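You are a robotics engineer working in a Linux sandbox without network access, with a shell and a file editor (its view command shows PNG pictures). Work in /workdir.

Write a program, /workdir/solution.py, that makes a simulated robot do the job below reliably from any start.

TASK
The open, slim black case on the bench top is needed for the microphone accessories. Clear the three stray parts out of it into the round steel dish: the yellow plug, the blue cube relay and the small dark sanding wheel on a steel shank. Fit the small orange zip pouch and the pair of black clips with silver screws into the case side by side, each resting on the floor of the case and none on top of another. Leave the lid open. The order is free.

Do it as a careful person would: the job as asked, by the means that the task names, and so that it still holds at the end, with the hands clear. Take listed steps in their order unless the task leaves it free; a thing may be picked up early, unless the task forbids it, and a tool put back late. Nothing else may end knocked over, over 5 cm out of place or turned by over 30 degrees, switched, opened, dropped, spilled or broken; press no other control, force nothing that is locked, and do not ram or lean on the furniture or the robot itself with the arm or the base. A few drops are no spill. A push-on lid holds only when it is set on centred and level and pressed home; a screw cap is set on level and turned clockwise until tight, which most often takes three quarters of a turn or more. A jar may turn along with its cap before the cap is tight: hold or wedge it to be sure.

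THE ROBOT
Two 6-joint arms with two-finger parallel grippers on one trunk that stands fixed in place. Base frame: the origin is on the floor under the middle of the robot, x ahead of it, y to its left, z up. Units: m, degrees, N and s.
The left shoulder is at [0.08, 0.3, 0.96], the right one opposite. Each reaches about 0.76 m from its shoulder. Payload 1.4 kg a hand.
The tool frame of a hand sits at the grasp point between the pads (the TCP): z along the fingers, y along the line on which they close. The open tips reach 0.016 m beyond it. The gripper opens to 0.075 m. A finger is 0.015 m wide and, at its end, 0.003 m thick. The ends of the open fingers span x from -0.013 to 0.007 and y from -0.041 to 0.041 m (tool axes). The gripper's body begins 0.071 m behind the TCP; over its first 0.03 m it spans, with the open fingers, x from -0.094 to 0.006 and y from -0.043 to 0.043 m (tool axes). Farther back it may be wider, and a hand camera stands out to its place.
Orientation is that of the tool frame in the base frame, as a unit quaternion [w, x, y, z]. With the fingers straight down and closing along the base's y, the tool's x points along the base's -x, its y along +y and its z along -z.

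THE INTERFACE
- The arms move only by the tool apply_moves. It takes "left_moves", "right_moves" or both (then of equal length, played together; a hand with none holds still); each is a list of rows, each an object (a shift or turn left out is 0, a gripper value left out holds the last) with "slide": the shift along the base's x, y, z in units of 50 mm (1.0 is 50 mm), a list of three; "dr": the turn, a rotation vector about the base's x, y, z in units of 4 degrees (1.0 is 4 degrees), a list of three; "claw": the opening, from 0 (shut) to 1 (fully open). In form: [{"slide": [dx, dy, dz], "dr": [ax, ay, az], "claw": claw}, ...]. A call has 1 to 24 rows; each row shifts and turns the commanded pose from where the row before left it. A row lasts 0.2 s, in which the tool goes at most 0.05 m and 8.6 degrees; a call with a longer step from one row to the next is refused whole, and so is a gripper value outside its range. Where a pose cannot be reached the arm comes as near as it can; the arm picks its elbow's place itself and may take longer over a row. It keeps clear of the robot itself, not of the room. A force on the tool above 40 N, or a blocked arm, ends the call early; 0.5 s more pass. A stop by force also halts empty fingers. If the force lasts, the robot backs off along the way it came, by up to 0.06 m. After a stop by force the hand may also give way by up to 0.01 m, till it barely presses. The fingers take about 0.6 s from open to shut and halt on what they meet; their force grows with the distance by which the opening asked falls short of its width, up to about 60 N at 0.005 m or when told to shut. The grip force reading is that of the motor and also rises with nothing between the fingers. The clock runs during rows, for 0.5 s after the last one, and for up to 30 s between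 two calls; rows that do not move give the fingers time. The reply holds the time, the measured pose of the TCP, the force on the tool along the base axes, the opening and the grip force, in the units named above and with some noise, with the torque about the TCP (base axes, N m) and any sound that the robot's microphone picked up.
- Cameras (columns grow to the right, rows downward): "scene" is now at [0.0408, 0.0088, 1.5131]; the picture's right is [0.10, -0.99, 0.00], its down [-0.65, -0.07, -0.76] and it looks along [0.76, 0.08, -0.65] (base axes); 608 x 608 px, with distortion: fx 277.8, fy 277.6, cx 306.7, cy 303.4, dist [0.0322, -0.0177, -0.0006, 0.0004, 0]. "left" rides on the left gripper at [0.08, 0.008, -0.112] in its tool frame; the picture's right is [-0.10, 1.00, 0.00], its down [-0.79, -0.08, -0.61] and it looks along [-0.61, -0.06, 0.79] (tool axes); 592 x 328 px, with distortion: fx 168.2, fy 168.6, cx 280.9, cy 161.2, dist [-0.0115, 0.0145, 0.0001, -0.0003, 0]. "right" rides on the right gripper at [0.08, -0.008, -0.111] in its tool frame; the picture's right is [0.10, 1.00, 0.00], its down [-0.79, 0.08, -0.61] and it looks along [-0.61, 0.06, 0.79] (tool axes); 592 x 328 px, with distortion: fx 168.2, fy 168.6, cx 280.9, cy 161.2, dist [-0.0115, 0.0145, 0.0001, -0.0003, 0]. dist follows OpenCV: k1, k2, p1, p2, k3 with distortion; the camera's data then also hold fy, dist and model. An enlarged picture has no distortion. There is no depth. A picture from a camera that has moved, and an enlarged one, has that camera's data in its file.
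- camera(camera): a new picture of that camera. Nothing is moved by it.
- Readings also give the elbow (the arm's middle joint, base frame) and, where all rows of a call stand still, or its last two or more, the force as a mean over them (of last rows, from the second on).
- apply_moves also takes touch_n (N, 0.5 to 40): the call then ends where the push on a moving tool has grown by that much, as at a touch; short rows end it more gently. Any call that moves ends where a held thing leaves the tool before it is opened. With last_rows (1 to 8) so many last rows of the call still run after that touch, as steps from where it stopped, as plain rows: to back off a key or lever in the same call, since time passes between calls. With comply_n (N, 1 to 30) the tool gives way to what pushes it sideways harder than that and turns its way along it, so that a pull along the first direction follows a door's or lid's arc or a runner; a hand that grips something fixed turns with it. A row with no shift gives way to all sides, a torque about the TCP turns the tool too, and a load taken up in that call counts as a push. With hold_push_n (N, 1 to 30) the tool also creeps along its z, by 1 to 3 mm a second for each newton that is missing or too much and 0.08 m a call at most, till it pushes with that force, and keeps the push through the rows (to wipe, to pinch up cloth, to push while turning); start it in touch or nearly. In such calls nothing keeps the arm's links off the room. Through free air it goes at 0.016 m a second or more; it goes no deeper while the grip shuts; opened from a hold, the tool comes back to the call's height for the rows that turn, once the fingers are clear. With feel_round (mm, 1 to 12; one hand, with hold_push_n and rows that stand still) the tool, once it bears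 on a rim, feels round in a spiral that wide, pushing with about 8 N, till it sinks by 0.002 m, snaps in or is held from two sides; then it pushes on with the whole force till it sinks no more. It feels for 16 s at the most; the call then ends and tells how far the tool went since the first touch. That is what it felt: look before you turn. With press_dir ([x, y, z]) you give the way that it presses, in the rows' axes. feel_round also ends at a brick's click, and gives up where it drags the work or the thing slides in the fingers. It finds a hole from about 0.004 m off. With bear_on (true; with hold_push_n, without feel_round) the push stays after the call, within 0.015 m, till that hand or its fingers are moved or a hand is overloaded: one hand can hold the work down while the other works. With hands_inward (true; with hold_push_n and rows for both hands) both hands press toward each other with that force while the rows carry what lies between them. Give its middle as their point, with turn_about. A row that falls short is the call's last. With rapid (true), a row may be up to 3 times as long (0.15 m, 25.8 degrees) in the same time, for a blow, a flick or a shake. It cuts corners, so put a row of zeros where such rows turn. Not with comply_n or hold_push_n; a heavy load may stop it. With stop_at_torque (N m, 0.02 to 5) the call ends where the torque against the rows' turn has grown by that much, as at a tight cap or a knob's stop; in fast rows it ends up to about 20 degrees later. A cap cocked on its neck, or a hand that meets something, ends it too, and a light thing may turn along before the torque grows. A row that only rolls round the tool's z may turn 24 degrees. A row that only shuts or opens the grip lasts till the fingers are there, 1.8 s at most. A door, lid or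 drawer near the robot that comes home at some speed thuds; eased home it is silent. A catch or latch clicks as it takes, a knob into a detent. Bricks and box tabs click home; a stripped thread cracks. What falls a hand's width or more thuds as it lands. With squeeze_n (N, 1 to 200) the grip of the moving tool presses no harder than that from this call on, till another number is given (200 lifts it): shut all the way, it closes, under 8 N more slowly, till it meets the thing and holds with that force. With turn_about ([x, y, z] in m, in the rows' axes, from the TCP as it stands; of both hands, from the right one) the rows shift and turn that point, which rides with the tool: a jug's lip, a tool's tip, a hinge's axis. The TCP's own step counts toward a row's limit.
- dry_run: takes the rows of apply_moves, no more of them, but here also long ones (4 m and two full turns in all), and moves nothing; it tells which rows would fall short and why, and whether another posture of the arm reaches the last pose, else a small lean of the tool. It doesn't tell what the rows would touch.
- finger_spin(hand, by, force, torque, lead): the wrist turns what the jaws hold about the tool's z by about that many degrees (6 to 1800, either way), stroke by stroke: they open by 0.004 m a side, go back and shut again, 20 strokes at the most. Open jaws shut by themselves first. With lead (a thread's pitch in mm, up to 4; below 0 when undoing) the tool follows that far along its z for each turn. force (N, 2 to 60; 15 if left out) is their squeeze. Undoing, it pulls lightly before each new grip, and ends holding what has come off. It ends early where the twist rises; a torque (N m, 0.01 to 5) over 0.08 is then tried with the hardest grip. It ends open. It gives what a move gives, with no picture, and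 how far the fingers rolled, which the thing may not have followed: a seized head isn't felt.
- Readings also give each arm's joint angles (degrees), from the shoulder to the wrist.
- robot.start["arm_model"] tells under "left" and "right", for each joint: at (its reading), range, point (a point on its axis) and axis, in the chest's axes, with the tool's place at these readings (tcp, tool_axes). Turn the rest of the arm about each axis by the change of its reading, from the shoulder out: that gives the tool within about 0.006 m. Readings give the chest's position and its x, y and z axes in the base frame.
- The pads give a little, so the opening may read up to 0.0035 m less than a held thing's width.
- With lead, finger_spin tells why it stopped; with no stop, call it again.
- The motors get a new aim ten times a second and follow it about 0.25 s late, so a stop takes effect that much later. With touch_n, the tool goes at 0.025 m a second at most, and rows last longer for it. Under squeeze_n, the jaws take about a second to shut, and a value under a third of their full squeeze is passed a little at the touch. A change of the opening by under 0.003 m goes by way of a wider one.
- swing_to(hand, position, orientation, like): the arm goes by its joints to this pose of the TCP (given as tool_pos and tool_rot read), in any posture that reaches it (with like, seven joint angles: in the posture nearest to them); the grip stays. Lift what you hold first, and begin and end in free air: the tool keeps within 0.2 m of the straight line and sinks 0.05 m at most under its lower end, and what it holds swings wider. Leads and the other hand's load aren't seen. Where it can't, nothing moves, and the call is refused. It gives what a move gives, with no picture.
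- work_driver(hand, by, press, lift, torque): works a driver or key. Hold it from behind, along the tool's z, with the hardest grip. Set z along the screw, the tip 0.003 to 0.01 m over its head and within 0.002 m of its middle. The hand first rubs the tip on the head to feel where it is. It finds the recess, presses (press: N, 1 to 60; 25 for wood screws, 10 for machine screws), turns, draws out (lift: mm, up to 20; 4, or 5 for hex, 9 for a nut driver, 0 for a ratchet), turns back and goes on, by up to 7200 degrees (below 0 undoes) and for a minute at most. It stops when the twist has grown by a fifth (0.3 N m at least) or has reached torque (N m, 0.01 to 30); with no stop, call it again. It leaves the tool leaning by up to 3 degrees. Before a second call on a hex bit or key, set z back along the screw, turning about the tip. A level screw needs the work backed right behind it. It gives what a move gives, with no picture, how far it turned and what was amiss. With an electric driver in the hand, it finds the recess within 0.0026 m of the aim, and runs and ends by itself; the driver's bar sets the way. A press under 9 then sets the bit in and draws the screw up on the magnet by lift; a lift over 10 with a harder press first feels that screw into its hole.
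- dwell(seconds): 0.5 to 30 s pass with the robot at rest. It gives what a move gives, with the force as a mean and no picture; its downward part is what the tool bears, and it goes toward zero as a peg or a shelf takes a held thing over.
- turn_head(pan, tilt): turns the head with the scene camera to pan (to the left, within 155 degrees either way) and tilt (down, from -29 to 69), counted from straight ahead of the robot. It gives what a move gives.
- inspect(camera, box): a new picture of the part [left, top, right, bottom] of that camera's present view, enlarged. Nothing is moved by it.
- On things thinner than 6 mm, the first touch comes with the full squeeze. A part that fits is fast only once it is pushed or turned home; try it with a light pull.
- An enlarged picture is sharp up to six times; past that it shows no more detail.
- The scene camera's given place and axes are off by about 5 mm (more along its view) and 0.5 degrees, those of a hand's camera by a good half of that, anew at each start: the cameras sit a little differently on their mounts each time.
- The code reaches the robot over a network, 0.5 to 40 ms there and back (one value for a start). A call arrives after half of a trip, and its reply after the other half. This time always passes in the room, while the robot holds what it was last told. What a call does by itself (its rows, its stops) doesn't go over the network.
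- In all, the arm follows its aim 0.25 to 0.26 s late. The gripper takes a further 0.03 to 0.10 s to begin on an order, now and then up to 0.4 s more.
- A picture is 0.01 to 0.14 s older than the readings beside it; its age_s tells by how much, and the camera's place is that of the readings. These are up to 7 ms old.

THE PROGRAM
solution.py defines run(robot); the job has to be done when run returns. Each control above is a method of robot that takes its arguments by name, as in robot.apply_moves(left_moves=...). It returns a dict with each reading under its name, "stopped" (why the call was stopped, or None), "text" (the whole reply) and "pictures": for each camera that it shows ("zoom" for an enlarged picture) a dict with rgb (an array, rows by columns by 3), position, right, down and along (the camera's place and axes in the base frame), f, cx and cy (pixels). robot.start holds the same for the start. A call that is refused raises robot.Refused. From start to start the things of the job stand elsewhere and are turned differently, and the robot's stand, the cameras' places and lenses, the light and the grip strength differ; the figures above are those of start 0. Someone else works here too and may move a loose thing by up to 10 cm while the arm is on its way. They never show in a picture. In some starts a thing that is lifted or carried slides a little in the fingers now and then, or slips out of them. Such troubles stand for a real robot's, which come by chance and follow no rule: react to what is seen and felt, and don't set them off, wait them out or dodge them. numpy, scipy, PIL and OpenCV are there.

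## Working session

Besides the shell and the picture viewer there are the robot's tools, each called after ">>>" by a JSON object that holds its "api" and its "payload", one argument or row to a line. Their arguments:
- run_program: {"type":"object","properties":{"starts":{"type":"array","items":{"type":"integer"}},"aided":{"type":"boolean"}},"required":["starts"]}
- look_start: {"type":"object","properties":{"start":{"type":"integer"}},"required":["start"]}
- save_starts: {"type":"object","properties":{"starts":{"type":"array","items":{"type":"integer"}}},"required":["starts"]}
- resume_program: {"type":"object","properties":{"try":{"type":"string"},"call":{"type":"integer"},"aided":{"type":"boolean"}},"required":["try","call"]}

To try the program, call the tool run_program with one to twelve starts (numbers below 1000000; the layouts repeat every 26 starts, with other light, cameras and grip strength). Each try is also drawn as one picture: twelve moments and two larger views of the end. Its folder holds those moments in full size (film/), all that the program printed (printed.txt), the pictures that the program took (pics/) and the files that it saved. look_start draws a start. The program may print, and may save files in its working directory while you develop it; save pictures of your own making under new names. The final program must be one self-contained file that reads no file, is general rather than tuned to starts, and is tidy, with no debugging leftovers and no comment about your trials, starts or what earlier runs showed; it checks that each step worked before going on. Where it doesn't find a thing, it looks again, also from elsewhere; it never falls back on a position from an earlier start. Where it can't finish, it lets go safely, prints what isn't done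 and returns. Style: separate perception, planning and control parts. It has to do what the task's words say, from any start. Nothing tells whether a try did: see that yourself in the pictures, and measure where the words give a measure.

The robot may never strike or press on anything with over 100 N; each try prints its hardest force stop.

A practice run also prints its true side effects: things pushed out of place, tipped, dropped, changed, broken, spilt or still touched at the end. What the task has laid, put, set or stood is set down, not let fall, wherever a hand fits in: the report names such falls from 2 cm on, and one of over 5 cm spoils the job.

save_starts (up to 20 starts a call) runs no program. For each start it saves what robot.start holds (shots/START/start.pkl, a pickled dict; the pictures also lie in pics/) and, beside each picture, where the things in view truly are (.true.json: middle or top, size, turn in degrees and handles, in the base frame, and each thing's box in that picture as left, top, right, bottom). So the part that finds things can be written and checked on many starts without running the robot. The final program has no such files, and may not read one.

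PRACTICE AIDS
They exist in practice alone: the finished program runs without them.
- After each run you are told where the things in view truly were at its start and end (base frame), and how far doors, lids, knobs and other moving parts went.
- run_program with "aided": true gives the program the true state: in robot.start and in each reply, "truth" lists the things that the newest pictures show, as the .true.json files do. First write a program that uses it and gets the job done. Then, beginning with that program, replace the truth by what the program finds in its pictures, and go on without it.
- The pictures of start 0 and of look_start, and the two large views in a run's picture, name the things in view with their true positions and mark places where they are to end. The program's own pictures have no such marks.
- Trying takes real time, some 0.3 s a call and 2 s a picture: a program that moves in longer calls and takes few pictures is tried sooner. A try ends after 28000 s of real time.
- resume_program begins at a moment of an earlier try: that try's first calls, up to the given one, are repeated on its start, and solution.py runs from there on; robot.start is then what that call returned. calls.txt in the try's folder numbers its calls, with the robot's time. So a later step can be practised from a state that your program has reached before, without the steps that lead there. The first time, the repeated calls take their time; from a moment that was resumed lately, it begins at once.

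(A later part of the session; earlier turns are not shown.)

```bash
cd /workdir && cat src/30_view.py src/40_find.py
```

```text
# ======================================================================================
# Perception: pictures
# ======================================================================================

def disk(radius):
    return cv2.getStructuringElement(cv2.MORPH_ELLIPSE, (2 * radius + 1, 2 * radius + 1))


def grown(mask, radius):
    """The mask widened by so many pixels, or narrowed if the radius is below zero."""
    change = cv2.dilate if radius >= 0 else cv2.erode
    return change(mask.astype(np.uint8), disk(abs(radius))) > 0


def blurred(image, sigma):
    return cv2.GaussianBlur(image.astype(np.float32), (0, 0), sigma)


def masked_blur(image, mask, sigma):
    return blurred(image * mask, sigma) / (blurred(mask, sigma) + 1e-4)


def pick(image, pixels):
    """The image's values at these pixels (..., 2); 0 outside it."""
    count, row = pixels.size // 2, 1024
    table = np.zeros((count // row + 1, row, 2), np.float32)
    table.reshape(-1, 2)[:count] = pixels.reshape(-1, 2)
    values = cv2.remap(np.asarray(image, np.float32), table, None, cv2.INTER_LINEAR)
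    return values.reshape(table.size // 2, -1)[:count].reshape(pixels.shape[:-1] + image.shape[2:])


def ramp(value, no, yes):
    """0 at `no`, 1 at `yes`, even in between."""
    return np.clip((value - no) / (yes - no), 0.0, 1.0)


class View:
    """A picture with its camera's lens and pose."""

    def __init__(self, picture):
        axes = np.array([picture["right"], picture["down"], picture["along"]]).T
        self.rgb = np.asarray(picture["rgb"])
        self.pose = make_pose(np.array(picture["position"]) - BENCH_ORIGIN,
                              Rotation.from_matrix(axes).as_matrix())
        self.focal = np.array([picture["f"], picture.get("fy", picture["f"])])
        self.centre = np.array([picture["cx"], picture["cy"]])
        self.distortion = np.array(picture.get("dist", np.zeros(5)), float)
        self.hidden = None  # the pixels that the robot covers or that lie off the bench
        self.softened = {}

    def join(self, other):
        """Widens this enlarged picture to the right by an overlapping one."""
        scale = self.focal[0] / other.focal[0]
        corner = self.centre - scale * other.centre
        height, width = self.size
        size = (int(corner[0] + scale * other.size[1]) - 1, height)
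        whole = cv2.warpAffine(other.rgb, np.column_stack([scale * np.eye(2), corner]), size,
                               flags=cv2.INTER_CUBIC, borderMode=cv2.BORDER_REPLICATE)
        seam = min(int((corner[0] + width) / 2), width)
        whole[:, :seam] = self.rgb[:, :seam]
        self.rgb = whole

    @property
    def size(self):
        return self.rgb.shape[:2]

    @property
    def eye(self):
        return self.pose[:3, 3]

    def project(self, points, pose=None):
        seen = local(self.pose if pose is None else pose, points)
        depth = np.maximum(seen[..., 2], 0.005)
        x, y = seen[..., 0] / depth, seen[..., 1] / depth
        if self.distortion.any():
            k1, k2, p1, p2 = self.distortion[:4]
            x, y = np.clip(x, -20, 20), np.clip(y, -20, 20)
            r = np.minimum(x * x + y * y, 5.0)
            gain = 1 + r * (k1 + r * k2) + 2 * (p1 * y + p2 * x)
            x, y = x * gain + p2 * r, y * gain + p1 * r
        (fx, fy), (cx, cy) = self.focal, self.centre
        return np.stack([x * fx + cx, y * fy + cy], axis=-1)

    def lens_rays(self, pixels):
        """The rays of these pixels in the camera's frame, with a depth of one."""
        matrix = np.array([[self.focal[0], 0, self.centre[0]],
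                           [0, self.focal[1], self.centre[1]], [0, 0, 1]])
        flat = cv2.undistortPoints(np.array(pixels, float).reshape(-1, 1, 2), matrix,
                                   self.distortion).reshape(np.shape(pixels))
        return np.concatenate([flat, np.ones_like(flat[..., :1])], axis=-1)

    @cached_property
    def all_rays(self):
        height, width = self.size
        return self.lens_rays(np.dstack(np.meshgrid(np.arange(width), np.arange(height))))

    def on_level(self, lens_rays, level=0.0, pose=None):
        """Where these rays meet the level plane at that height."""
        pose = self.pose if pose is None else pose
        rays = lens_rays @ pose[:3, :3].T
        return pose[:3, 3] + rays * (level - pose[2, 3]) / np.minimum(rays[..., 2:], -1e-3)

    def cover(self, *corner_sets):
        """The pixels that these convex pieces cover."""
        mask = np.zeros(self.size, np.uint8)
        for corners in corner_sets:
            ahead = corners[local(self.pose, corners)[:, 2] > 0.01]
            if len(ahead) > 2:
                outline = cv2.convexHull(self.project(ahead).round().astype(np.int32))
                cv2.fillConvexPoly(mask, outline, 1)
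        return mask > 0

    def cover_of(self, *things):
        return self.cover(*[carry(t.pose, t.kind.corners) for t in things if t.kind.goal],
                          *[carry(t.pose, solid.corners) for t in things if not t.kind.goal
                            for solid in t.kind.solids])

    def sample(self, image, points):
        return pick(image, self.project(points))

    @cached_property
    def colour(self):
        """Logarithms of red over green, of green over blue and of the brightness."""
        red, green, blue = np.moveaxis(np.log(blurred(self.rgb, 0.8) + 10.0), -1, 0)
        return red - green, green - blue, (red + green) / 2

    @cached_property
    def edges(self):
        """Sharp edges as vectors of twice their angle, of a length that saturates at one."""
        image = np.sqrt(self.rgb + np.float32(4.0))
        (dx, dy), (wide_x, wide_y) = (
            [cv2.Sobel(blurred(image, sigma), cv2.CV_32F, *order, scale=0.125)
             for order in ((1, 0), (0, 1))] for sigma in (0.8, 3.0))
        a, b = (dx * dx - dy * dy).mean(axis=2), (2 * dx * dy).mean(axis=2)
        power = np.hypot(a, b) + 1e-9
        softness = np.clip((dx * wide_x + dy * wide_y).mean(axis=2) / power, 0.0, 1.0)
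        strength = power * (1 - softness) ** 2
        return np.dstack([a, b]) * (strength**0.7 / (strength**0.7 + 0.04) / power)[..., None]

    def soft_edges(self, sigma):
        """The edges, widened by about so many pixels."""
        sigma = 1.4 ** round(np.log(max(sigma, 0.7)) / np.log(1.4))
        if sigma not in self.softened:
            self.softened[sigma] = blurred(self.edges, sigma)
        return self.softened[sigma]

    def edge_fit(self, pixels, facing, sigma):
        """How well edges run through these pixels (rows, N, 2) in the N given directions."""
        seen = pick(self.soft_edges(sigma), pixels)
        return seen[..., 0] * facing[:, 0] + seen[..., 1] * facing[:, 1]

    @cached_property
    def bench_colour(self):
        red, yellow, light = self.colour
        brown = (red > 0.2) & (red < 0.7) & (yellow > 0.1) & (yellow < red + 0.2) & (light > 3.7)
        if brown.sum() < 500:
            return np.array([0.35, 0.38, np.percentile(light, 90)])
        return np.array([np.median(channel[brown]) for channel in self.colour])

    @cached_property
    def materials(self):
        """For each material, how much each pixel looks like it (0 to 1)."""
        red, yellow, light = self.colour
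        redder, yellower, lighter = (a - b for a, b in zip(self.colour, self.bench_colour))
        grey = ramp(red, 0.26, 0.14) * ramp(red, -0.6, -0.4)
        plain = grey * ramp(yellow, 0.4, 0.25)
        matt, around = (cv2.morphologyEx(lighter, cv2.MORPH_OPEN, disk(size)) for size in (3, 10))
        return {
            "bench": (ramp(np.abs(redder), 0.22, 0.12) * ramp(np.abs(yellower), 0.32, 0.2)
                      * ramp(yellower - redder, 0.24, 0.16) * ramp(lighter, -2.0, -1.6)),
            "case": plain * ramp(lighter, -0.4, -0.9),
            "dish": np.ones_like(light),
            "rim": np.ones_like(light),
            "yellow": ramp(yellow - red, 0.6, 0.9),
            "blue": ramp(red + yellow, -0.7, -1.1) * ramp(lighter - yellow, -0.7, -0.3),
            "orange": (ramp(redder + yellower, 0.12, 0.32) * ramp(red, 0.22, 0.34)
                       * ramp(yellow, 0.3, 0.45) * ramp(lighter, -0.9, -0.5)),
            "black": plain * ramp(matt, -0.1, -0.55),
            "grit": plain * ramp(lighter, 0.3, -0.05) * ramp(lighter, -1.9, -1.3),
            "steel": plain * np.maximum(ramp(lighter, -1.0, -0.5), ramp(lighter - around, 0.3, 0.6)),
            "sheet": 0.6 + 0.4 * grey * ramp(lighter, -1.3, -0.9)}

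    def changes_since(self, earlier):
        """The pixels that differ from those of an earlier view from the same pose."""
        change = np.log((blurred(self.rgb, 2.0) + 10) / (blurred(earlier.rgb, 2.0) + 10))
        return grown(np.abs(change - blurred(change, 25.0)).max(axis=2) > 0.25, -1)

    @cached_property
    def bare_bench(self):
        """Where the picture shows the bench top, its dark specks included."""
        return grown(grown(grown(self.materials["bench"] > 0.5, -1), 6), -8)


# ======================================================================================
# Perception: finding things by their outlines and colours
# ======================================================================================

def trace(view, line, count):
    """Points evenly along a line in the picture, and the line's direction as an edge vector."""
    steps = np.diff(view.project(line), axis=0)
    run = np.concatenate([[0.0], np.cumsum(length(steps) + 1e-9)])
    at = np.interp((np.arange(count) + 0.5) * run[-1] / count, run, np.arange(len(run)))
    index, part = at.astype(int), at[:, None] % 1
    angle = 2 * np.arctan2(steps[index, 0], -steps[index, 1])
    return (line[index] * (1 - part) + line[index + 1] * part,
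            np.column_stack([np.cos(angle), np.sin(angle)]))


def climb(score, start, steps, rounds=6):
    """Goes uphill on a grid of these steps; `score` rates many points at once."""
    moves = combinations(*[(0, -step, step) if step else (0,) for step in steps])
    for _ in range(rounds):
        scores = score(start + moves)
        start = start + moves[scores.argmax()]
        if scores.argmax() == 0:
            break
    return start, scores.max()


class Stencil:
    """Points on the outline, on the body and around a thing as one view would show it."""

    def __init__(self, view, kind, pose, count):
        eye, rim, facing, halo, self.bodies = local(pose, view.eye), [], [], [], []

        def first_hit(points, solids):
            return np.min([np.full(len(points), np.inf)]
                          + [solid.hit(eye, points - eye) for solid in solids], axis=0)

        for solid in kind.solids:
            others = [other for other in kind.solids if other is not solid]
            corners = carry(pose, solid.corners)
            ring = cv2.convexHull(view.project(corners).astype(np.float32), returnPoints=False)[:, 0]
            points, directions = trace(view, corners[[*ring, ring[0]]], count // len(kind.solids))
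            points = local(pose, points)
            shown = first_hit(points, others) > 0.9995
            rim.append(points[shown])
            facing.append(directions[shown])
            outward = np.cross(np.roll(points, -1, 0) - np.roll(points, 1, 0), points - eye)
            around = (points + 0.0035 * outward / (length(outward)[:, None] + 1e-12))[::2]
            halo.append(around[np.isinf(first_hit(around, others))])
            inward = np.resize([0.2, 0.6, 0.35], len(around))[:, None]
            rays = points[::2] * (1 - inward) + points.mean(axis=0) * inward - eye
            body = eye + rays * np.minimum(solid.hit(eye, rays), 1.0)[:, None]
            self.bodies.append((solid.material, body[first_hit(body, others) > 0.9995]))
        self.rim, self.facing, self.halo = np.vstack(rim), np.vstack(facing), np.vstack(halo)
        angles = np.arange(4) * np.pi / 2
        self.sectors = (1 + self.facing @ [np.cos(angles), np.sin(angles)]) ** 3


class Finder:
    """Fits things that lie on one support to the part of a view that is not hidden."""

    LEAST_IN_SIGHT = 0.7  # a thing of which less shows loses score

    def __init__(self, view, support, hidden):
        self.view, self.support, self.open = view, support, (~hidden).astype(np.float32)

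    def in_sight(self, thing):
        rim = Stencil(self.view, thing.kind, thing.pose, 60).rim
        return self.view.sample(self.open, carry(thing.pose[None], rim)).mean()

    def score(self, stencil, poses, blur):
        """From 0 to 1: how well outline, colours and surroundings fit at each pose."""
        def share(material, points):
            pixels = view.project(carry(poses, points))
            shown = pick(self.open, pixels)
            unlike = ((1 - pick(view.materials[material], pixels)) * shown).sum(axis=1)
            return 1 - (unlike + 0.4) / (shown.sum(axis=1) + 1.0)

        view = self.view
        sigma = blur * view.focal[0] / length(poses[0, :3, 3] - view.eye)
        rim = view.project(carry(poses, stencil.rim))
        shown = pick(self.open, rim)
        edges = view.edge_fit(rim, stencil.facing, sigma) * shown
        by_direction = edges @ stencil.sectors / (shown @ stencil.sectors + 1e-3)
        outline = (edges.mean(axis=1) + by_direction.min(axis=1) * shown.mean(axis=1)) / 2
        outline /= np.maximum(shown.mean(axis=1), self.LEAST_IN_SIGHT)
        colour = np.prod([share(*body) for body in stencil.bodies if len(body[1])], axis=0)
        surroundings = 0.4 + 0.6 * share(self.support, stencil.halo)
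        return (outline + 0.1 * shown.mean(axis=1)) * colour * surroundings

    def refine(self, thing, spread=0.002):
        """The thing shifted and turned to where it fits best; on a rim it may be tilted as well."""
        kind, pose, tilts = thing.kind, thing.pose, self.support == "rim"
        freedom = np.array([1, 1, 0, tilts, tilts, kind.symmetry > 1]) / np.repeat([1, kind.radius], 3)
        while spread > 0.0002:
            stencil = Stencil(self.view, kind, pose, 120 if kind.goal else 240)
            blur = max(0.7 * spread, 0.006 * kind.radius)
            step, score = climb(lambda steps: self.score(stencil, nudged(pose, steps), blur),
                                np.zeros(6), spread * freedom, rounds=3 if tilts else 6)
            pose, spread = nudged(pose, step), spread * (0.75 if tilts else 0.5)
        return replace(thing, pose=pose, score=score * (1.0 if pose[2, 2] > 0.7 else 0.7))

    def fit_lid(self, case):
        """The case with its lid at the angle that fits best; fully open is the likeliest."""
        fits = [self.refine(replace(case, kind=open_case(angle)), 0.005)
                for angle in (100, 98, 96, 93, 90, 86, 82, 77, 72, 66, 60)]
        return max(fits, key=lambda fit: fit.score * (1.1 if fit.kind is CASE else 1.0))

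    def find(self, kind, spots, headings, spacing):
        """The best fit of this kind of thing near any of the spots, within a range of headings."""
        view, fits = self.view, [Thing(kind, make_pose(), self.support)]
        likely = np.max([view.materials[solid.material] for solid in kind.solids], axis=0)
        likely = grown(blurred(likely * self.open, 3.0) > 0.55, 3)
        spots = spots[view.sample(likely, spots + UP * 0.013) > 0.5]
        patches = np.unique((spots / 0.2).round(), axis=0, return_inverse=True)[1].ravel()
        count = int(np.radians(np.ptp(headings)) * kind.radius / (2 * spacing)) + 1
        yaws = np.linspace(*headings, count, endpoint=False)
        for rest in [np.eye(3)] + kind.upsets:
            trials = []
            for patch, yaw in itertools.product(np.unique(patches), yaws):
                rotation = turn("z", yaw) @ rest
                places = spots[patches == patch] + UP * max(kind.depth(rotation), 0.0)
                stencil = Stencil(view, kind, make_pose(places.mean(axis=0), rotation), 48)
                poses = make_pose(places, rotation)
                scores = self.score(stencil, poses, 0.5 * spacing)
                trials.append(Thing(kind, poses[scores.argmax()], self.support, scores.max()))
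            trials.sort(key=lambda trial: -trial.score)
            fits += [self.refine(trial, 0.6 * spacing) for trial in trials[:5]]
        return max(fits, key=lambda fit: fit.score)


def lattice(xs, ys, spacing, level=0.0):
    return combinations(np.arange(*xs, spacing), np.arange(*ys, spacing), [level])
```

```bash
cd /workdir && cat src/45_scene.py src/60_room.py
```

```text
# ======================================================================================
# Perception: what lies where
# ======================================================================================

BENCH_EDGE = 0.45
WORK_X, WORK_Y = (0.44, 0.86), (-0.42, 0.6)
CASE_INSIDE = CASE_SIZE - [2 * CASE_WALL, 2 * CASE_WALL, 0]
OPENINGS = {"case": block((*CASE_INSIDE[:2], 0.015), (0, 0, CASE_SIZE[2] + 0.0075)),
            "dish": rod(2, (DISH_HEIGHT, DISH_HEIGHT + 0.005), DISH_RIM - 0.004, sides=24)}


class Clutter:
    """The parts of the bench that are taken up by things which are no part of the job."""

    CELL = 0.002
    OVERHANG = 0.018                     # so far they may stand out over bench that shows as bare
    HEIGHTS = (0.68, 0.74), (0.068, 0.4)  # along x: they are low at the front and tall at the back

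    def __init__(self):
        xs, ys = np.arange(0.3, 1.0, self.CELL), np.arange(-0.7, 0.8, self.CELL)
        self.cells = np.dstack(np.broadcast_arrays(xs[:, None], ys, 0.0))
        self.free = self.cells[..., 0] < BENCH_EDGE + 0.03
        self.seen = self.free.copy()
        self.distances = np.ones(self.free.shape)

    def learn(self, view, things):
        """Takes in a view of the head. What has once shown as bare bench stays free."""
        shown = view.sample(~grown(view.cover_of(*things), 8), self.cells) > 0.5
        bare = grown(grown(view.sample(view.materials["bench"], self.cells) > 0.3, 5), -5)
        for thing in things:
            outline = carry(thing.pose, thing.kind.corners)[:, :2] - self.cells[0, 0, :2]
            under = cv2.fillConvexPoly(np.zeros(shown.shape, np.uint8), cv2.convexHull(
                (outline[:, ::-1] / self.CELL).astype(np.int32)), 1)
            self.free |= grown(under, 4)
            self.seen |= grown(under, 20 if thing.kind.goal else 8)
        self.free |= shown & bare
        self.seen |= shown
        taken = grown(grown((shown | (self.distances < 0)) & ~self.free, -3), 3)
        self.distances = self.CELL * (cv2.distanceTransform(np.uint8(~taken), cv2.DIST_L2, 5) - 1)

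    def cell_of(self, points):
        cells = ((points[..., :2] - self.cells[0, 0, :2]) / self.CELL).round().astype(int)
        return tuple(np.moveaxis(np.clip(cells, 0, np.array(self.free.shape) - 1), -1, 0))

    def distance(self, points):
        top = np.interp(points[..., 0], *self.HEIGHTS)
        return slab_distance(self.distances[self.cell_of(points)], points[..., 2] - top)

    def known(self, points):
        """False where the clutter might go on behind something that hides the bench."""
        return self.seen[self.cell_of(points)] | (self.distance(points) > 0.05)


def spots_on(support, vessel, spacing):
    """A grid of places on the bench, or on the floor of the vessel that is this support."""
    if vessel is None:
        return lattice(WORK_X, WORK_Y, spacing, LEVEL[support])
    x, y = OPENINGS[support].max(axis=0)[:2] - 0.008
    spots = lattice((-x, x), (-y, y), spacing, LEVEL[support])
    return carry(vessel.pose, spots[length(spots[:, :2]) < x] if support == "dish" else spots)


def apart(thing, other):
    """How far a corner of one thing lies, at the most, from the nearest corner of the other."""
    mine, theirs = (carry(t.pose, t.kind.corners) for t in (thing, other))
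    return length(mine[:, None] - theirs).min(axis=1).max()


@dataclass
class Layout:
    """Things on the bench, among them the case and the dish."""
    things: list = field(default_factory=list)
    clutter: Clutter = field(default_factory=Clutter)

    def vessel(self, support):
        return next((thing for thing in self.things if thing.kind.name == support), None)

    def parts(self, support=None):
        """The small things: all of them, or those on one support."""
        return [t for t in self.things if t.kind.goal and support in (None, t.support)]

    def missing(self):
        return [kind for kind, count in WANTED.items()
                for _ in range(count - sum(thing.kind.name == kind.name for thing in self.things))]


class Scene(Layout):
    """The layout as the cameras have shown it."""

    SURE = 0.33      # the score from which a fit counts at once,
    FOUND = 0.25     # from which it counts if no view shows a better one,
    EXPECTED = 0.12  # and from which it counts where the thing was expected
    MIRRORED = 0.75  # a find in the dish counts for less, as it may be a reflection
    NEARBY = 0.13    # so far someone may have moved a thing

    def finder(self, view, support, target):
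        """A finder to which all is hidden that the other known things explain or conceal."""
        hidden = view.hidden | grown(view.cover_of(*[t for t in self.parts() if t is not target]), 3)
        home = self.vessel(support)
        for vessel in map(self.vessel, VESSELS):
            if vessel not in (None, home, target) and (
                    not home or length(vessel.position - view.eye) < length(home.position - view.eye)):
                hidden |= view.cover_of(vessel)
        if home:
            hidden |= ~view.cover(carry(home.pose, OPENINGS[support]))
        if support == "case" and local(home.pose @ home.kind.lid, view.eye)[2] > 0:
            hidden |= view.cover(carry(home.pose, home.kind.solids[1].corners))
        return Finder(view, support, hidden)

    def recheck(self, view, thing, spread=0.002):
        """The thing as it fits near its known place, or None if the view hardly shows that."""
        finder = self.finder(view, thing.support, thing)
        return finder.refine(thing, spread) if finder.in_sight(thing) > 0.5 else None

    def search(self, view, kind, known=None, nearby=False):
        """The best fit of a kind of thing on any support, if `nearby` only around the known one."""
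        fits = [Thing(kind, make_pose())]
        spacing = 0.008 if kind.name == "case" else 0.003
        headings = (0, kind.symmetry)
        if nearby and kind.name == "case":
            headings = heading(known.pose) + np.array([-40, 40])
        for support in ["bench"] + [name for name in VESSELS if kind.goal and self.vessel(name)]:
            spots = spots_on(support, self.vessel(support), spacing)
            if nearby:
                spots = spots[length(spots - known.position) < self.NEARBY]
            finder = self.finder(view, support, known)
            fit = finder.find(kind, spots, headings, spacing)
            fit.score *= self.MIRRORED if support == "dish" else 1.0
            if fit.score > 0 and finder.in_sight(fit) > 0.55:
                fits.append(finder.fit_lid(fit) if kind.name == "case" else fit)
        return max(fits, key=lambda fit: fit.score)

    def fit_height(self, view):
        """By how much the camera truly stands higher, going by the sizes of the vessels."""
        def match(lift):
            view.pose = shifted(given, lift * UP)
            scaled = Scene([replace(thing, pose=shifted(
                thing.pose, (thing.position - view.eye) * [1, 1, 0] * lift / view.eye[2]))
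                for thing in self.things])
            fits = [scaled.recheck(view, thing) for thing in scaled.things if not thing.kind.goal]
            view.pose = given
            return sum(fit.score * fit.kind.radius**2 for fit in fits if fit) - 0.005 * abs(lift)

        given = view.pose
        return max(np.linspace(-0.024, 0.024, 17), key=match)

    def move(self, thing, fit):
        """Notes the new place of a thing; what lies in it is expected to have gone along."""
        for part in self.parts():
            if self.vessel(part.support) is thing:
                part.pose, part.score = fit.pose @ inverse(thing.pose) @ part.pose, 0.0
        thing.kind, thing.pose, thing.support, thing.score = fit.kind, fit.pose, fit.support, fit.score
        thing.moves = max(thing.moves, fit.moves)

    def doubt_what_differs(self, view):
        for thing in self.things:
            fit = self.recheck(view, thing) if thing.score else None
            if fit and (fit.score < 0.7 * thing.score or apart(thing, fit) > 0.0015):
                thing.score = 0.0

    def best_near(self, views, thing):
        fits = [(fit, view) for view in views if (fit := self.recheck(view, thing, 0.004))]
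        fit, view = max(fits, key=lambda each: each[0].score, default=(None, None))
        if fit and thing is self.vessel("case"):
            return self.finder(view, "bench", thing).fit_lid(fit)
        return fit

    def best_far(self, views, *what, **where):
        return max((self.search(view, *what, **where) for view in views), key=lambda fit: fit.score)

    def clear_up(self, views, least):
        """Looks for the things that are in doubt and for those that are missing."""
        for thing in self.things:
            if not thing.score:
                near = self.best_near(views, thing)
                far = self.best_far(views, thing.kind, thing, nearby=True)
                if max(far.score, near.score if near else 0) < self.SURE:
                    far = self.best_far(views, thing.kind, thing)
                note("   clear", thing.kind.name, near and round(near.score, 2), round(far.score, 2), far.support, (far.position - thing.position)[:2] * 1e3)  #dev
                if apart(far, thing) < 0.02 and (not near or far.score > near.score):
                    near = far
                if near and near.score > max(self.EXPECTED, 0.65 * far.score):
                    self.move(thing, near)
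                elif far.score > (least if near else 1.2 * self.SURE):
                    self.move(thing, far)
        for kind in self.missing():
            fit = self.best_far(views, kind)
            if fit.score > (least if kind.goal else self.FOUND):
                self.things.append(fit)

    def find_fallen(self, view, earlier, kind):
        """The best fit of a thing that has come to lie in any way, going by what has changed since
        an earlier view. It lies where its line of sight first brings it in touch with something."""
        spots = spots_on("rim", None, 0.004)
        spots = spots[view.sample(grown(view.changes_since(earlier), 16), spots + 0.013 * UP) > 0.5]
        finder = self.finder(view, "rim", None)
        fit = finder.find(kind, spots, (0, kind.symmetry), 0.004)
        for _ in range(2 if fit.score else 0):
            sight = (view.eye - fit.position) / (view.eye - fit.position)[2]
            poses = shifted(fit.pose, np.outer(np.arange(0.08, 0, -0.002) - fit.position[2], sight))
            skins = carry(poses, kind.skin)
            gaps = np.min([skins[..., 2]] + [body_distance(t, skins, 0.0) for t in self.things], axis=(0, 2))
            fit = finder.refine(replace(fit, pose=poses[np.argmax(gaps < 0)]), 0.001)
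        return fit

    def find_again(self, views, thing):
        """Whether views from the working arm show the thing in its place; None if none can tell.
        If they show it elsewhere, it is noted there."""
        fits = [fit for fit in (self.recheck(view, thing) for view in views) if fit]
        if not fits:
            return None
        if any(fit.score > 0.7 * self.EXPECTED and apart(fit, thing) < 0.009 for fit in fits):
            return True
        far = self.best_far(views, thing.kind, thing, nearby=True)
        note("   again", thing.kind.name, [(round(f.score, 2), round(apart(f, thing) * 1e3)) for f in fits], round(far.score, 2), round(apart(far, thing) * 1e3))  #dev
        if far.score > self.SURE and apart(far, thing) > 0.015:
            self.move(thing, far)
        return False


# ======================================================================================
# Planning: free room and ways through it
# ======================================================================================

SAG = 0.008  # a moving arm may hang this far under its way


@dataclass
class Room(Layout):
    """A layout, as it is or as it will be, that a hand has to keep clear of."""
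    mishaps: list = field(default_factory=list)  # poses of the tool in which a step has failed

    AMPLE = 0.04  # greater distances are not told apart

    def without(self, *things):
        return replace(self, things=[t for t in self.things if t not in things])

    def adding(self, *things):
        return replace(self, things=self.things + list(things))

    def with_case_at(self, pose):
        shift = pose @ inverse(self.vessel("case").pose)
        return replace(self, things=[
            replace(t, pose=shift @ t.pose) if "case" in (t.kind.name, t.support) else t
            for t in self.things])

    def in_sight(self, eye, points):
        """Which of the points no wall and no lid hides from the eye."""
        rays = (eye - points) / np.maximum(eye[2] - points[:, 2:], 0.01)
        heights = np.concatenate([np.arange(0.004, 0.04, 0.004), np.arange(0.04, 0.17, 0.015)])
        along = np.minimum(heights, eye[2] - points[:, 2:])[..., None] * rays[:, None]
        return np.all([body_distance(vessel, points[:, None] + along).min(axis=1) > 0.001
                       for vessel in map(self.vessel, VESSELS) if vessel]
                      + [points[:, 2] < eye[2]], axis=0)

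    def distance(self, points, give=FLOOR_GIVE):
        give = np.broadcast_to(give, points.shape[:-1])
        distance = np.minimum(slab_distance(BENCH_EDGE - 0.02 - points[..., 0], points[..., 2] + give),
                              self.clutter.distance(points))
        for thing in self.things:
            near = length(points - thing.position) < length(thing.kind.corners).max() + 0.07
            distance[near] = np.minimum(distance[near], body_distance(thing, points[near], give[near]))
        return np.minimum(distance, self.AMPLE + LINK_RADIUS)

    def sideways_distance(self, points):
        return np.minimum(self.distance(points, give=1.0), self.AMPLE)

    def mishaps_near(self, poses):
        return sum((np.abs(poses - pose) < [0.2, 0.2, 0.2, 0.012]).all(axis=(1, 2))
                   for pose in self.mishaps)


@dataclass
class Mover:
    """An arm as the planner sees it: where it stands, how open it is and what it holds."""
    side: str
    stand: np.ndarray
    opening: float = FULL_OPENING
    load: np.ndarray = field(default_factory=lambda: np.zeros((0, 3)))

    def joints(self, poses):
        return arm_joints(self.side, inverse(self.stand) @ poses)

    def poses(self, joints):
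        return self.stand @ arm_chain(self.side, joints)[0]

    def slack(self, poses):
        """Degrees left to the nearest joint limit; below zero where a pose is out of reach."""
        joints = self.joints(poses)
        return np.minimum(joints - JOINT_LOW, JOINT_HIGH - joints).min(axis=-1)

    def clearance(self, room, poses, stride=1):
        """The room around the arm at each pose; with a stride, a quicker bound from above."""
        centres, radii = (values[::-stride] for values in hand_balls(self.opening))
        links = link_balls(self.side, self.joints(poses))[..., ::stride, :]
        points = np.concatenate([carry(poses, np.vstack([centres, self.load])),
                                 carry(self.stand, links)], axis=-2)
        radii = np.concatenate([radii, np.zeros(len(self.load)), [LINK_RADIUS] * links.shape[-2]])
        distance = room.distance(points, np.where(radii < 0.002, FLOOR_GIVE, 0.0))
        return np.minimum((distance - radii).min(axis=-1), room.AMPLE)

    def leg(self, start, end):
        """Poses on a straight line, turned as the joints would turn the tool between its ends."""
        first, last = self.joints(start), self.joints(end)
        count = int(max(length(end[:3, 3] - start[:3, 3]) / 0.01, np.abs(last - first).max() / 3)) + 2
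        return make_pose(np.linspace(start[:3, 3], end[:3, 3], count),
                         self.poses(np.linspace(first, last, count))[:, :3, :3])

    def drawn_back(self, pose, up, back):
        """The pose raised and drawn toward the shoulder, at least as far as the reach needs."""
        inward = (FEET[self.side] - pose[:3, 3]) * [1, 1, 0]
        poses = shifted(pose, up * UP + np.outer(back + np.arange(0, 0.2, 0.005),
                                                 inward / length(inward)))
        return poses[np.argmax(self.slack(poses) > min(self.slack(pose), 2.0) - 1)]

    def stepping_stones(self, start, end):
        """Poses above both ends of a way and scattered between them."""
        rng = np.random.default_rng(0)
        raised = np.array([[self.drawn_back(pose, up, back) for pose in (start, end)] for up, back
                           in combinations((0.01, 0.025, 0.05, 0.09, 0.14, 0.18), (0, 0.04, 0.1))])
        first, last = np.moveaxis(self.joints(rng.choice(raised, 1200)), 1, 0)
        part = rng.uniform(-0.2, 1.2, (len(first), 1)).clip(0, 1)
        spread = rng.uniform(0.2, 2.2, part.shape) * [8, 10, 15, 15, 15, 20]
        joints = rng.normal(first + part * (last - first), spread)
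        scattered = self.poses(joints.clip(JOINT_LOW, JOINT_HIGH))
        return np.concatenate([*raised, scattered[np.abs(scattered[:, 2, 3] - 0.17) < 0.12]])

    def way(self, room, start, end):
        """Poses on a clear way from start to end, or None. A load stays low and over the bench."""
        def clear(poses):
            needed = np.minimum(0.011 + 0.06 * (poses[:, 2, 3] - 0.08).clip(0, 0.15), np.min(
                [end_room - 0.002 + 0.2 * length(poses[:, :3, 3] - pose[:3, 3])
                 for end_room, pose in zip(ends, (start, end))], axis=0))
            return ((poses[:, 0, 3] > nearest) & (self.slack(poses) > least_slack)
                    & (self.clearance(room, shifted(poses, -SAG * UP)) > needed))

        ends = self.clearance(room, shifted(np.array([start, end]), -SAG * UP))
        nearest = min(start[0, 3], end[0, 3], BENCH_EDGE + 0.04 if len(self.load) else 0.25) - 0.005
        least_slack = min(self.slack(start), 0.0) - 3
        if clear(self.leg(start, end)).all():
            return self.leg(start, end)
        stones = self.stepping_stones(start, end)
        stones = np.concatenate([[start, end], stones[clear(stones)][:200]])
        places = np.hstack([stones[:, :3, 3], 0.001 * self.joints(stones)])
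        route = find_route(length(places[:, None] - places), 3 * bool(len(self.load)) * places[:, 2],
                           cache(lambda a, b: clear(self.leg(stones[a], stones[b])).all()))
        return route and np.concatenate([self.leg(*stones[[a, b]]) for a, b in itertools.pairwise(route)])


def find_route(spans, tolls, is_free):
    """The numbers of the stops on a route from stop 0 to stop 1, or None. Routes are grown from
    both ends until they meet."""
    trees = {0: [0]}, {1: [1]}
    for stop in range(2, len(spans)):
        for tree in trees:
            nearest = min(tree, key=spans[stop].item)
            if is_free(nearest, stop):
                tree[stop] = tree[nearest] + [stop]
        if all(stop in tree for tree in trees):
            return shortened(trees[0][stop] + trees[1][stop][-2::-1], spans, tolls, is_free)
    return None


def shortened(route, spans, tolls, is_free):
    """The route without needless stops and with cheaper ones in the place of the others."""
    short = [route[0]]
    while short[-1] != route[-1]:
        ahead = route[route.index(short[-1]) + 1:]
        short.append(next((stop for stop in ahead[::-1] if is_free(short[-1], stop)), ahead[0]))
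    for k in range(1, len(short) - 1):
        before, after = short[k - 1], short[k + 1]
        efforts = spans[before] + spans[after] + tolls
        cheaper = np.argsort(efforts)[:(efforts < efforts[short[k]]).sum()]
        short[k] = next((stop for stop in cheaper[::len(cheaper) // 30 + 1]
                         if is_free(before, stop) and is_free(stop, after)), short[k])
    return short
```

```bash
cd /workdir && cat src/70_plan.py
```

```text
# ======================================================================================
# Planning: taking a thing and laying it down elsewhere
# ======================================================================================

LEAST_CLEARANCE = 0.0015
CARRY_HEIGHT = DISH_HEIGHT + 0.013 + SAG
LETTING_GO = 0.012            # by this much the fingers open to let a thing go
SLIGHT_TURN = np.radians(20)  # beyond this, only the lid gives hold enough to turn the case


def short_of(value, wanted, unit):
    """A cost that grows as a value falls short."""
    return (np.maximum(wanted - value, 0.0) / unit) ** 2


def tightness(clearance):
    return np.where(clearance < LEAST_CLEARANCE, np.inf, short_of(clearance, 0.008, 0.004))


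def hand_rotation(yaw, bank, pitch):
    """Fingers that close across `yaw`, along a line that is `bank` off level."""
    return turn("z", yaw) @ turn("x", bank) @ turn("y", pitch) @ FINGERS_DOWN


def lowest(rotations, points):
    return (rotations[..., 2, :] @ points.T).min(axis=-1)


@dataclass
class Stop:
    """Where the fingers shut or open, with the poses above it for the empty and the full hand."""
    pose: np.ndarray
    opening: float
    cost: float
    above_empty: np.ndarray = None
    above_full: np.ndarray = None


@dataclass
class Grip:
    stop: Stop
    hold: Hold
    pitch: float
    in_hand: np.ndarray  # the thing's pose in the tool's frame once the fingers have squared it


@dataclass
class Places:
    """Poses in which a thing may be laid on a support, and what each would cost."""
    support: str
    poses: np.ndarray
    costs: np.ndarray


@dataclass(eq=False)
class Transfer:
    side: str
    thing: Thing
    grip: Grip
    release: Stop
    laid: Thing
    way: np.ndarray = None   # if the thing is dragged: the poses of the tool
    path: np.ndarray = None  # and those of the thing

    @property
    def cost(self):
        return self.grip.stop.cost + self.release.cost

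    @property
    def load(self):
        return carry(self.grip.in_hand, self.thing.kind.skin)


def cost_of(transfer):
    return transfer.cost if transfer else np.inf


def cheapest(transfers):
    best = min(transfers, key=cost_of, default=None)
    return best if np.isfinite(cost_of(best)) else None


def rate_poses(mover, room, poses, costs, count):
    """The costs with those of reach and room added; only the best so many are looked into."""
    slack = mover.slack(poses)
    costs = costs + short_of(slack, 10.0, 10.0) + 2.0 * room.mishaps_near(poses)
    rated = costs = np.where(slack < 0, np.inf, costs)
    for share, stride in ((6, 11), (1, 1)):
        best = np.argsort(rated)[:min(share * count, np.isfinite(rated).sum())]
        rated = np.full(len(costs), np.inf)
        rated[best] = costs[best] + tightness(mover.clearance(room, poses[best], stride))
    return rated


def way_up(mover, room, stop, rise):
    """The pose so far above a stop with the freest way to it; the stop gets that way's cost."""
    closing, along = stop.pose[:3, 1], stop.pose[:3, 2]
    tops = [shifted(stop.pose, way * rise / way[2])
            for way in (UP - closing * closing[2], UP - along, -along)]
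    tops.append(mover.drawn_back(stop.pose, rise, 0.0))
    lines = np.linspace(stop.pose, np.array(tops), 10)
    clearance = replace(mover, opening=stop.opening).clearance(room, lines)
    costs = tightness(clearance).mean(axis=0) + tightness(clearance[-1] - 0.003)
    costs[mover.slack(lines[-1]) < -2] = np.inf
    stop.cost += costs.min()
    return tops[costs.argmin()]


def add_empty_way(mover, room, stop, thing):
    top = max(carry(thing.pose, thing.kind.corners)[:, 2].max(), DISH_HEIGHT) + 0.016
    stop.above_empty = way_up(mover, room, stop, min(top - thing.level, 0.06))


def add_full_way(mover, room, stop, thing, grip):
    skin = carry(thing.pose, thing.kind.skin)
    untouched = room.sideways_distance(skin) > 0.005
    loaded = replace(mover, load=carry(grip.in_hand, thing.kind.skin[untouched]))
    stop.above_full = way_up(loaded, room, stop, max(CARRY_HEIGHT - skin[:, 2].min(), 0.02))


def grips_by(thing, hold, opening, rate=lambda poses, costs: costs, boldness=1):
    """The best grip by this hold for each side from which, and each slant at which, it is taken.
    Bolder grips are more askew and farther from the middle."""
    across = thing.pose[:3, :3] @ hold.across
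    if abs(across[2]) > 0.55:
        return
    square = np.degrees(np.arctan2(across[1], across[0])) - 90
    groups, steps = ((1, -1), range(-60, 61, 5)), np.arange(-boldness, boldness + 1)
    side, pitch, skew, bank, aside = combinations(
        *groups, 15 * steps if thing.kind.goal else [0], range(-30, 31, 5), steps if hold.play else [0]).T
    yaw, slope = square + 90 * (1 - side), side * np.degrees(np.arcsin(across[2]))
    rotations = hand_rotation(yaw + skew, slope + bank, pitch)
    points = carry(thing.pose, np.array([hold.point])) + np.outer(aside * hold.play,
                                                                  turn("z", square)[:, 0])
    tip, up_the_pad = np.array([0.001, 0.0, TIP]), np.array([-0.35, 0.0, -1.0])
    tip_height = thing.level + hold.floor + 0.002 - lowest(rotations, finger_points(hold.width) - tip)
    depth = np.minimum((points[:, 2] - tip_height) / (rotations[:, 2] @ up_the_pad), hold.bite)
    too_shallow = short_of(depth, min(hold.bite, 0.006), 0.003)
    pads = tip + np.outer(depth, up_the_pad)
    poses = make_pose(points - (rotations @ pads[..., None])[..., 0], rotations)
    costs = (hold.cost + (bank / 10 / hold.leeway) ** 2 + (skew / 11 / min(hold.leeway, 1)) ** 2
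             + (pitch / 50) ** 2 + (pitch / 55) ** 8 + 0.5 * aside**2 + too_shallow)
    costs = rate(poses, np.where(too_shallow > 1.8, np.inf, costs))
    by_group = costs.reshape(len(groups[0]) * len(groups[1]), -1)
    for k in by_group.argmin(axis=1) + np.arange(0, by_group.size, by_group.shape[1]):
        if np.isfinite(costs[k]):
            squared = hand_rotation(yaw[k], slope[k], pitch[k])
            in_hand = inverse(make_pose(points[k] - squared @ pads[k], squared)) @ thing.pose
            yield Grip(Stop(poses[k], opening, costs[k]), hold, pitch[k], in_hand)


def find_grips(mover, room, thing, boldness=1):
    best = {}
    for hold, spare in itertools.product(thing.kind.holds, (0.011, 0.018, 0.03)[:boldness + 1]):
        opening = min(hold.width + spare, FULL_OPENING)
        rate = partial(rate_poses, replace(mover, opening=opening), room, count=1000 * boldness)
        for grip in grips_by(thing, hold, opening, rate, boldness):
            key = hold, grip.pitch, (grip.in_hand[:3, :3] @ hold.across)[1] > 0
            if key not in best or grip.stop.cost < best[key].stop.cost:
                best[key] = grip
    for grip in best.values():
        add_empty_way(mover, room, grip.stop, thing)
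        if thing.kind.goal:
            add_full_way(mover, room.without(thing), grip.stop, thing, grip)
    grips = [grip for grip in best.values() if np.isfinite(grip.stop.cost)]
    if boldness == 1 and thing.kind.goal and not any(grip.stop.cost < 6 for grip in grips):
        return find_grips(mover, room, thing, boldness=2)
    return grips


def ease_of_reach(movers, room, points, rng):
    """For each point, the share of ways to hold a hand in which it gets there."""
    rotations = hand_rotation(rng.uniform(-150, 150, 60), 0.0, rng.uniform(-10, 55, 60))
    poses = make_pose(points[:, None], rotations).reshape(-1, 4, 4)
    costs = [rate_poses(replace(mover, opening=0.0), room, poses, np.zeros(len(poses)), 3000)
             for mover in movers]
    return np.isfinite(costs).reshape(len(movers), len(points), -1).mean(axis=(0, 2))


def find_places(movers, room, thing, support, rng):
    """Poses in which the thing could lie in a vessel, with costs for being cramped, for
    lying askew in the case and for using up room that is easy to reach."""
    vessel = room.vessel(support)
    spots, yaws = spots_on(support, vessel, 0.003), rng.uniform(0, 360, 6000)
    rotations = turn("z", yaws + heading(vessel.pose) - heading(thing.rest)) @ thing.rest
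    poses = make_pose(rng.choice(spots, len(yaws)) + UP * thing.kind.depth(rotations[0]), rotations)
    clearance = room.sideways_distance(carry(poses, thing.kind.skin)).min(axis=1)
    clearance -= 0.002 if support == "dish" else 0.008
    costs = short_of(clearance, 0.007, 0.006) + (support == "case") * np.sin(np.radians(2 * yaws)) ** 2
    poses, costs = poses[clearance > 0][:1200], costs[clearance > 0][:1200]
    probes = spots_on(support, vessel, 0.012) + UP * 0.02
    ease = np.sqrt(ease_of_reach(movers, room.without(*room.parts()), probes, rng)) + 0.01
    free = room.sideways_distance(probes - UP * 0.01).clip(0.001, None)
    beside = body_distance(Thing(thing.kind, make_pose()), carry(inverse(poses), probes - UP * 0.01))
    left = np.clip(beside, 0.0, free) ** 2 @ ease / (free**2 @ ease)
    return Places(support, poses, costs + 5 * (left.max(initial=0) - left))


def releases_for(mover, room, thing, grip, places, rng):
    """The best ways in which a hand with this grip could let go at one of the places."""
    count, leeway = 6000, grip.hold.leeway
    chosen = rng.integers(len(places.poses), size=count)
    bank, tilt = rng.normal(0, 13 * leeway, count), rng.normal(0, 7, count)
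    level = (places.poses @ inverse(grip.in_hand))[chosen]
    yaw = np.degrees(np.arctan2(level[:, 1, 1], level[:, 0, 1])) - 90
    rotations = turn("z", yaw) @ turn("x", bank) @ turn("y", tilt) @ turn("z", -yaw) @ level[:, :3, :3]
    mover = replace(mover, opening=grip.hold.width + LETTING_GO)
    under = np.vstack([carry(grip.in_hand, thing.kind.corners), finger_points(grip.hold.width)])
    middle = grip.in_hand[:3, 3]
    drop = -lowest(rotations, under - middle) - thing.kind.depth(thing.rest)
    poses = make_pose(places.poses[chosen, :3, 3] + np.outer(drop, UP) - rotations @ middle, rotations)
    costs = places.costs[chosen] + (bank / 18 / leeway) ** 2 + (tilt / 12) ** 2 + (drop / 0.007) ** 2
    costs = rate_poses(mover, room, poses, np.where(drop > 0.012, np.inf, costs), 120)
    return [Transfer(mover.side, thing, grip, Stop(poses[k], mover.opening, costs[k]),
                     Thing(thing.kind, places.poses[chosen[k]], places.support, 0.0, thing.moves + 1))
            for k in np.argsort(costs)[:3] if np.isfinite(costs[k])]


def plan_transfer(mover, room, thing, grips, places, rng):
    """The best way to take the thing by one of the grips to one of the places, or None."""
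    if not len(places.poses):
        return None
    room = room.without(thing)
    transfers = sorted((transfer for grip in grips for transfer
                        in releases_for(mover, room, thing, grip, places, rng)), key=cost_of)[:40]
    for transfer in transfers:
        add_empty_way(mover, room.adding(transfer.laid), transfer.release, transfer.laid)
        add_full_way(mover, room, transfer.release, transfer.laid, transfer.grip)
    tried = []
    while len(tried) < 4 and cost_of(cheapest(transfers)) + 2 * len(tried) < cost_of(cheapest(tried)):
        transfer = cheapest(transfers)
        loaded = replace(mover, opening=transfer.grip.hold.width, load=transfer.load)
        way = loaded.way(room, transfer.grip.stop.above_full, transfer.release.above_full)
        climbed = np.inf if way is None else way[:, 2, 3].max() - way[[0, -1], 2, 3].max()
        transfer.release.cost += climbed / 0.04
        tried.append(transfer)
        transfers = [other for other in transfers if 15 < length(
            mover.joints(other.release.pose) - mover.joints(transfer.release.pose))]
    return cheapest(tried)


def onward_costs(mover, room, thing, poses, goals, rng):
    """For each pose of the thing, about what it would cost to take it from there to a goal."""
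    if not len(poses) or not len(goals.poses):
        return np.full(len(poses), np.inf)
    transfers = [transfer for hold in thing.kind.holds
                 for grip in grips_by(thing, hold, hold.width + 0.018)
                 for transfer in releases_for(mover, room, thing, grip, goals, rng)[:1]]
    costs = [rate_poses(replace(mover, opening=transfer.grip.stop.opening), room,
                        poses @ inverse(transfer.grip.in_hand), np.full(len(poses), transfer.cost), 150)
             for transfer in transfers]
    return np.min(costs + [np.full(len(poses), np.inf)], axis=0)


def displacement(pose, other):
    """How far the case goes from one pose to the other, with its turn counted in."""
    return length(step_between(pose, other) * [1, 1, 0, 0, 0, 0.1])


def plan_drag(mover, rooms, shifts, path, by_the_lid):
    """The best way to take hold of the case and follow these shifts, which make the second room
    of the first, or None."""
    case, slid = (room.vessel("case") for room in rooms)
    pull = (slid.position - case.position) / (displacement(case.pose, slid.pose) + 1e-9)
    drags = []
    for grip in find_grips(mover, rooms[0], case) + [
            replace(grip, stop=replace(grip.stop, pose=inverse(shifts[-1]) @ grip.stop.pose))
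            for grip in find_grips(mover, rooms[1], slid)]:
        lever = np.cross(pull, grip.stop.pose[:3, 3] - case.position)[2]
        way = shifts @ grip.stop.pose
        if mover.slack(way).min() < 0 or (by_the_lid and grip.hold.width == CASE_WALL):
            continue
        first, last = stops = [Stop(pose, grip.stop.opening, 0.0) for pose in way[[0, -1]]]
        for stop, room in zip(stops, rooms):
            stop.cost = rate_poses(replace(mover, opening=stop.opening), room, stop.pose[None],
                                   np.array([grip.stop.cost / 2 + (lever / 0.05) ** 2]), 1)[0]
            add_empty_way(mover, room, stop, room.vessel("case"))
        drags.append(Transfer(mover.side, case, replace(grip, stop=first), last,
                              Thing(slid.kind, slid.pose, moves=case.moves + 1), way, path))
    return cheapest(drags)


def plan_slide(mover, room, path):
    """The best way to slide the case, with what lies in it, through these poses, or None."""
    return plan_drag(mover, (room, room.with_case_at(path[-1])), path @ inverse(path[0]), path,
                     by_the_lid=abs(step_between(path[0], path[-1])[5]) > SLIGHT_TURN)


def plan_opening(mover, room):
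    """The best way to swing the lid fully open, or None."""
    case = room.vessel("case")
    lids = case.pose @ [open_case(angle).lid for angle in range(case.kind.lid_angle, CASE.lid_angle)]
    return plan_drag(mover, (room, room.without(case).adding(replace(case, kind=CASE))),
                     lids @ inverse(lids[0]), case.pose[None], by_the_lid=True)


def plan_look(mover, room, mount, targets, rng):
    """Poses from which the hand's camera shows many of the target points, the best first,
    each with the points that it shows."""
    joints = rng.uniform(JOINT_LOW + 4, JOINT_HIGH - 4, (60000, 6))
    poses = mover.poses(joints)
    poses = poses[(poses[:, 0, 3] > 0.4) & (np.abs(poses[:, 2, 3] - 0.2) < 0.1)
                  & (poses[:, 2, 2] < -0.4)
                  & (length(poses[:, :3, 3] - targets.mean(axis=0)) < 0.4)][:1500]
    poses = poses[mover.clearance(room, poses) > 0.03]
    points = carry(inverse(poses @ mount), targets)
    x, y = np.moveaxis(points[..., :2] / np.maximum(points[..., 2:], 1e-3), -1, 0)
    shown = (np.abs(x) < 1.3) & (y > -0.8) & (y < np.where(np.abs(x) > 0.75, 0.6, -0.2))
    eyes = (poses @ mount)[:, :3, 3]
    rays = eyes[:, None] - targets
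    worth = rays[..., 2] / length(rays) * ramp(length(rays), 0.6, 0.25)
    likely = np.argsort(-(shown * worth).sum(axis=1))[:200]
    for k in likely:
        shown[k] &= room.in_sight(eyes[k], targets)
    best = likely[np.argsort(-(shown * worth)[likely].sum(axis=1))[:5]]
    return [(poses[k], shown[k]) for k in best if shown[k].any()]
```

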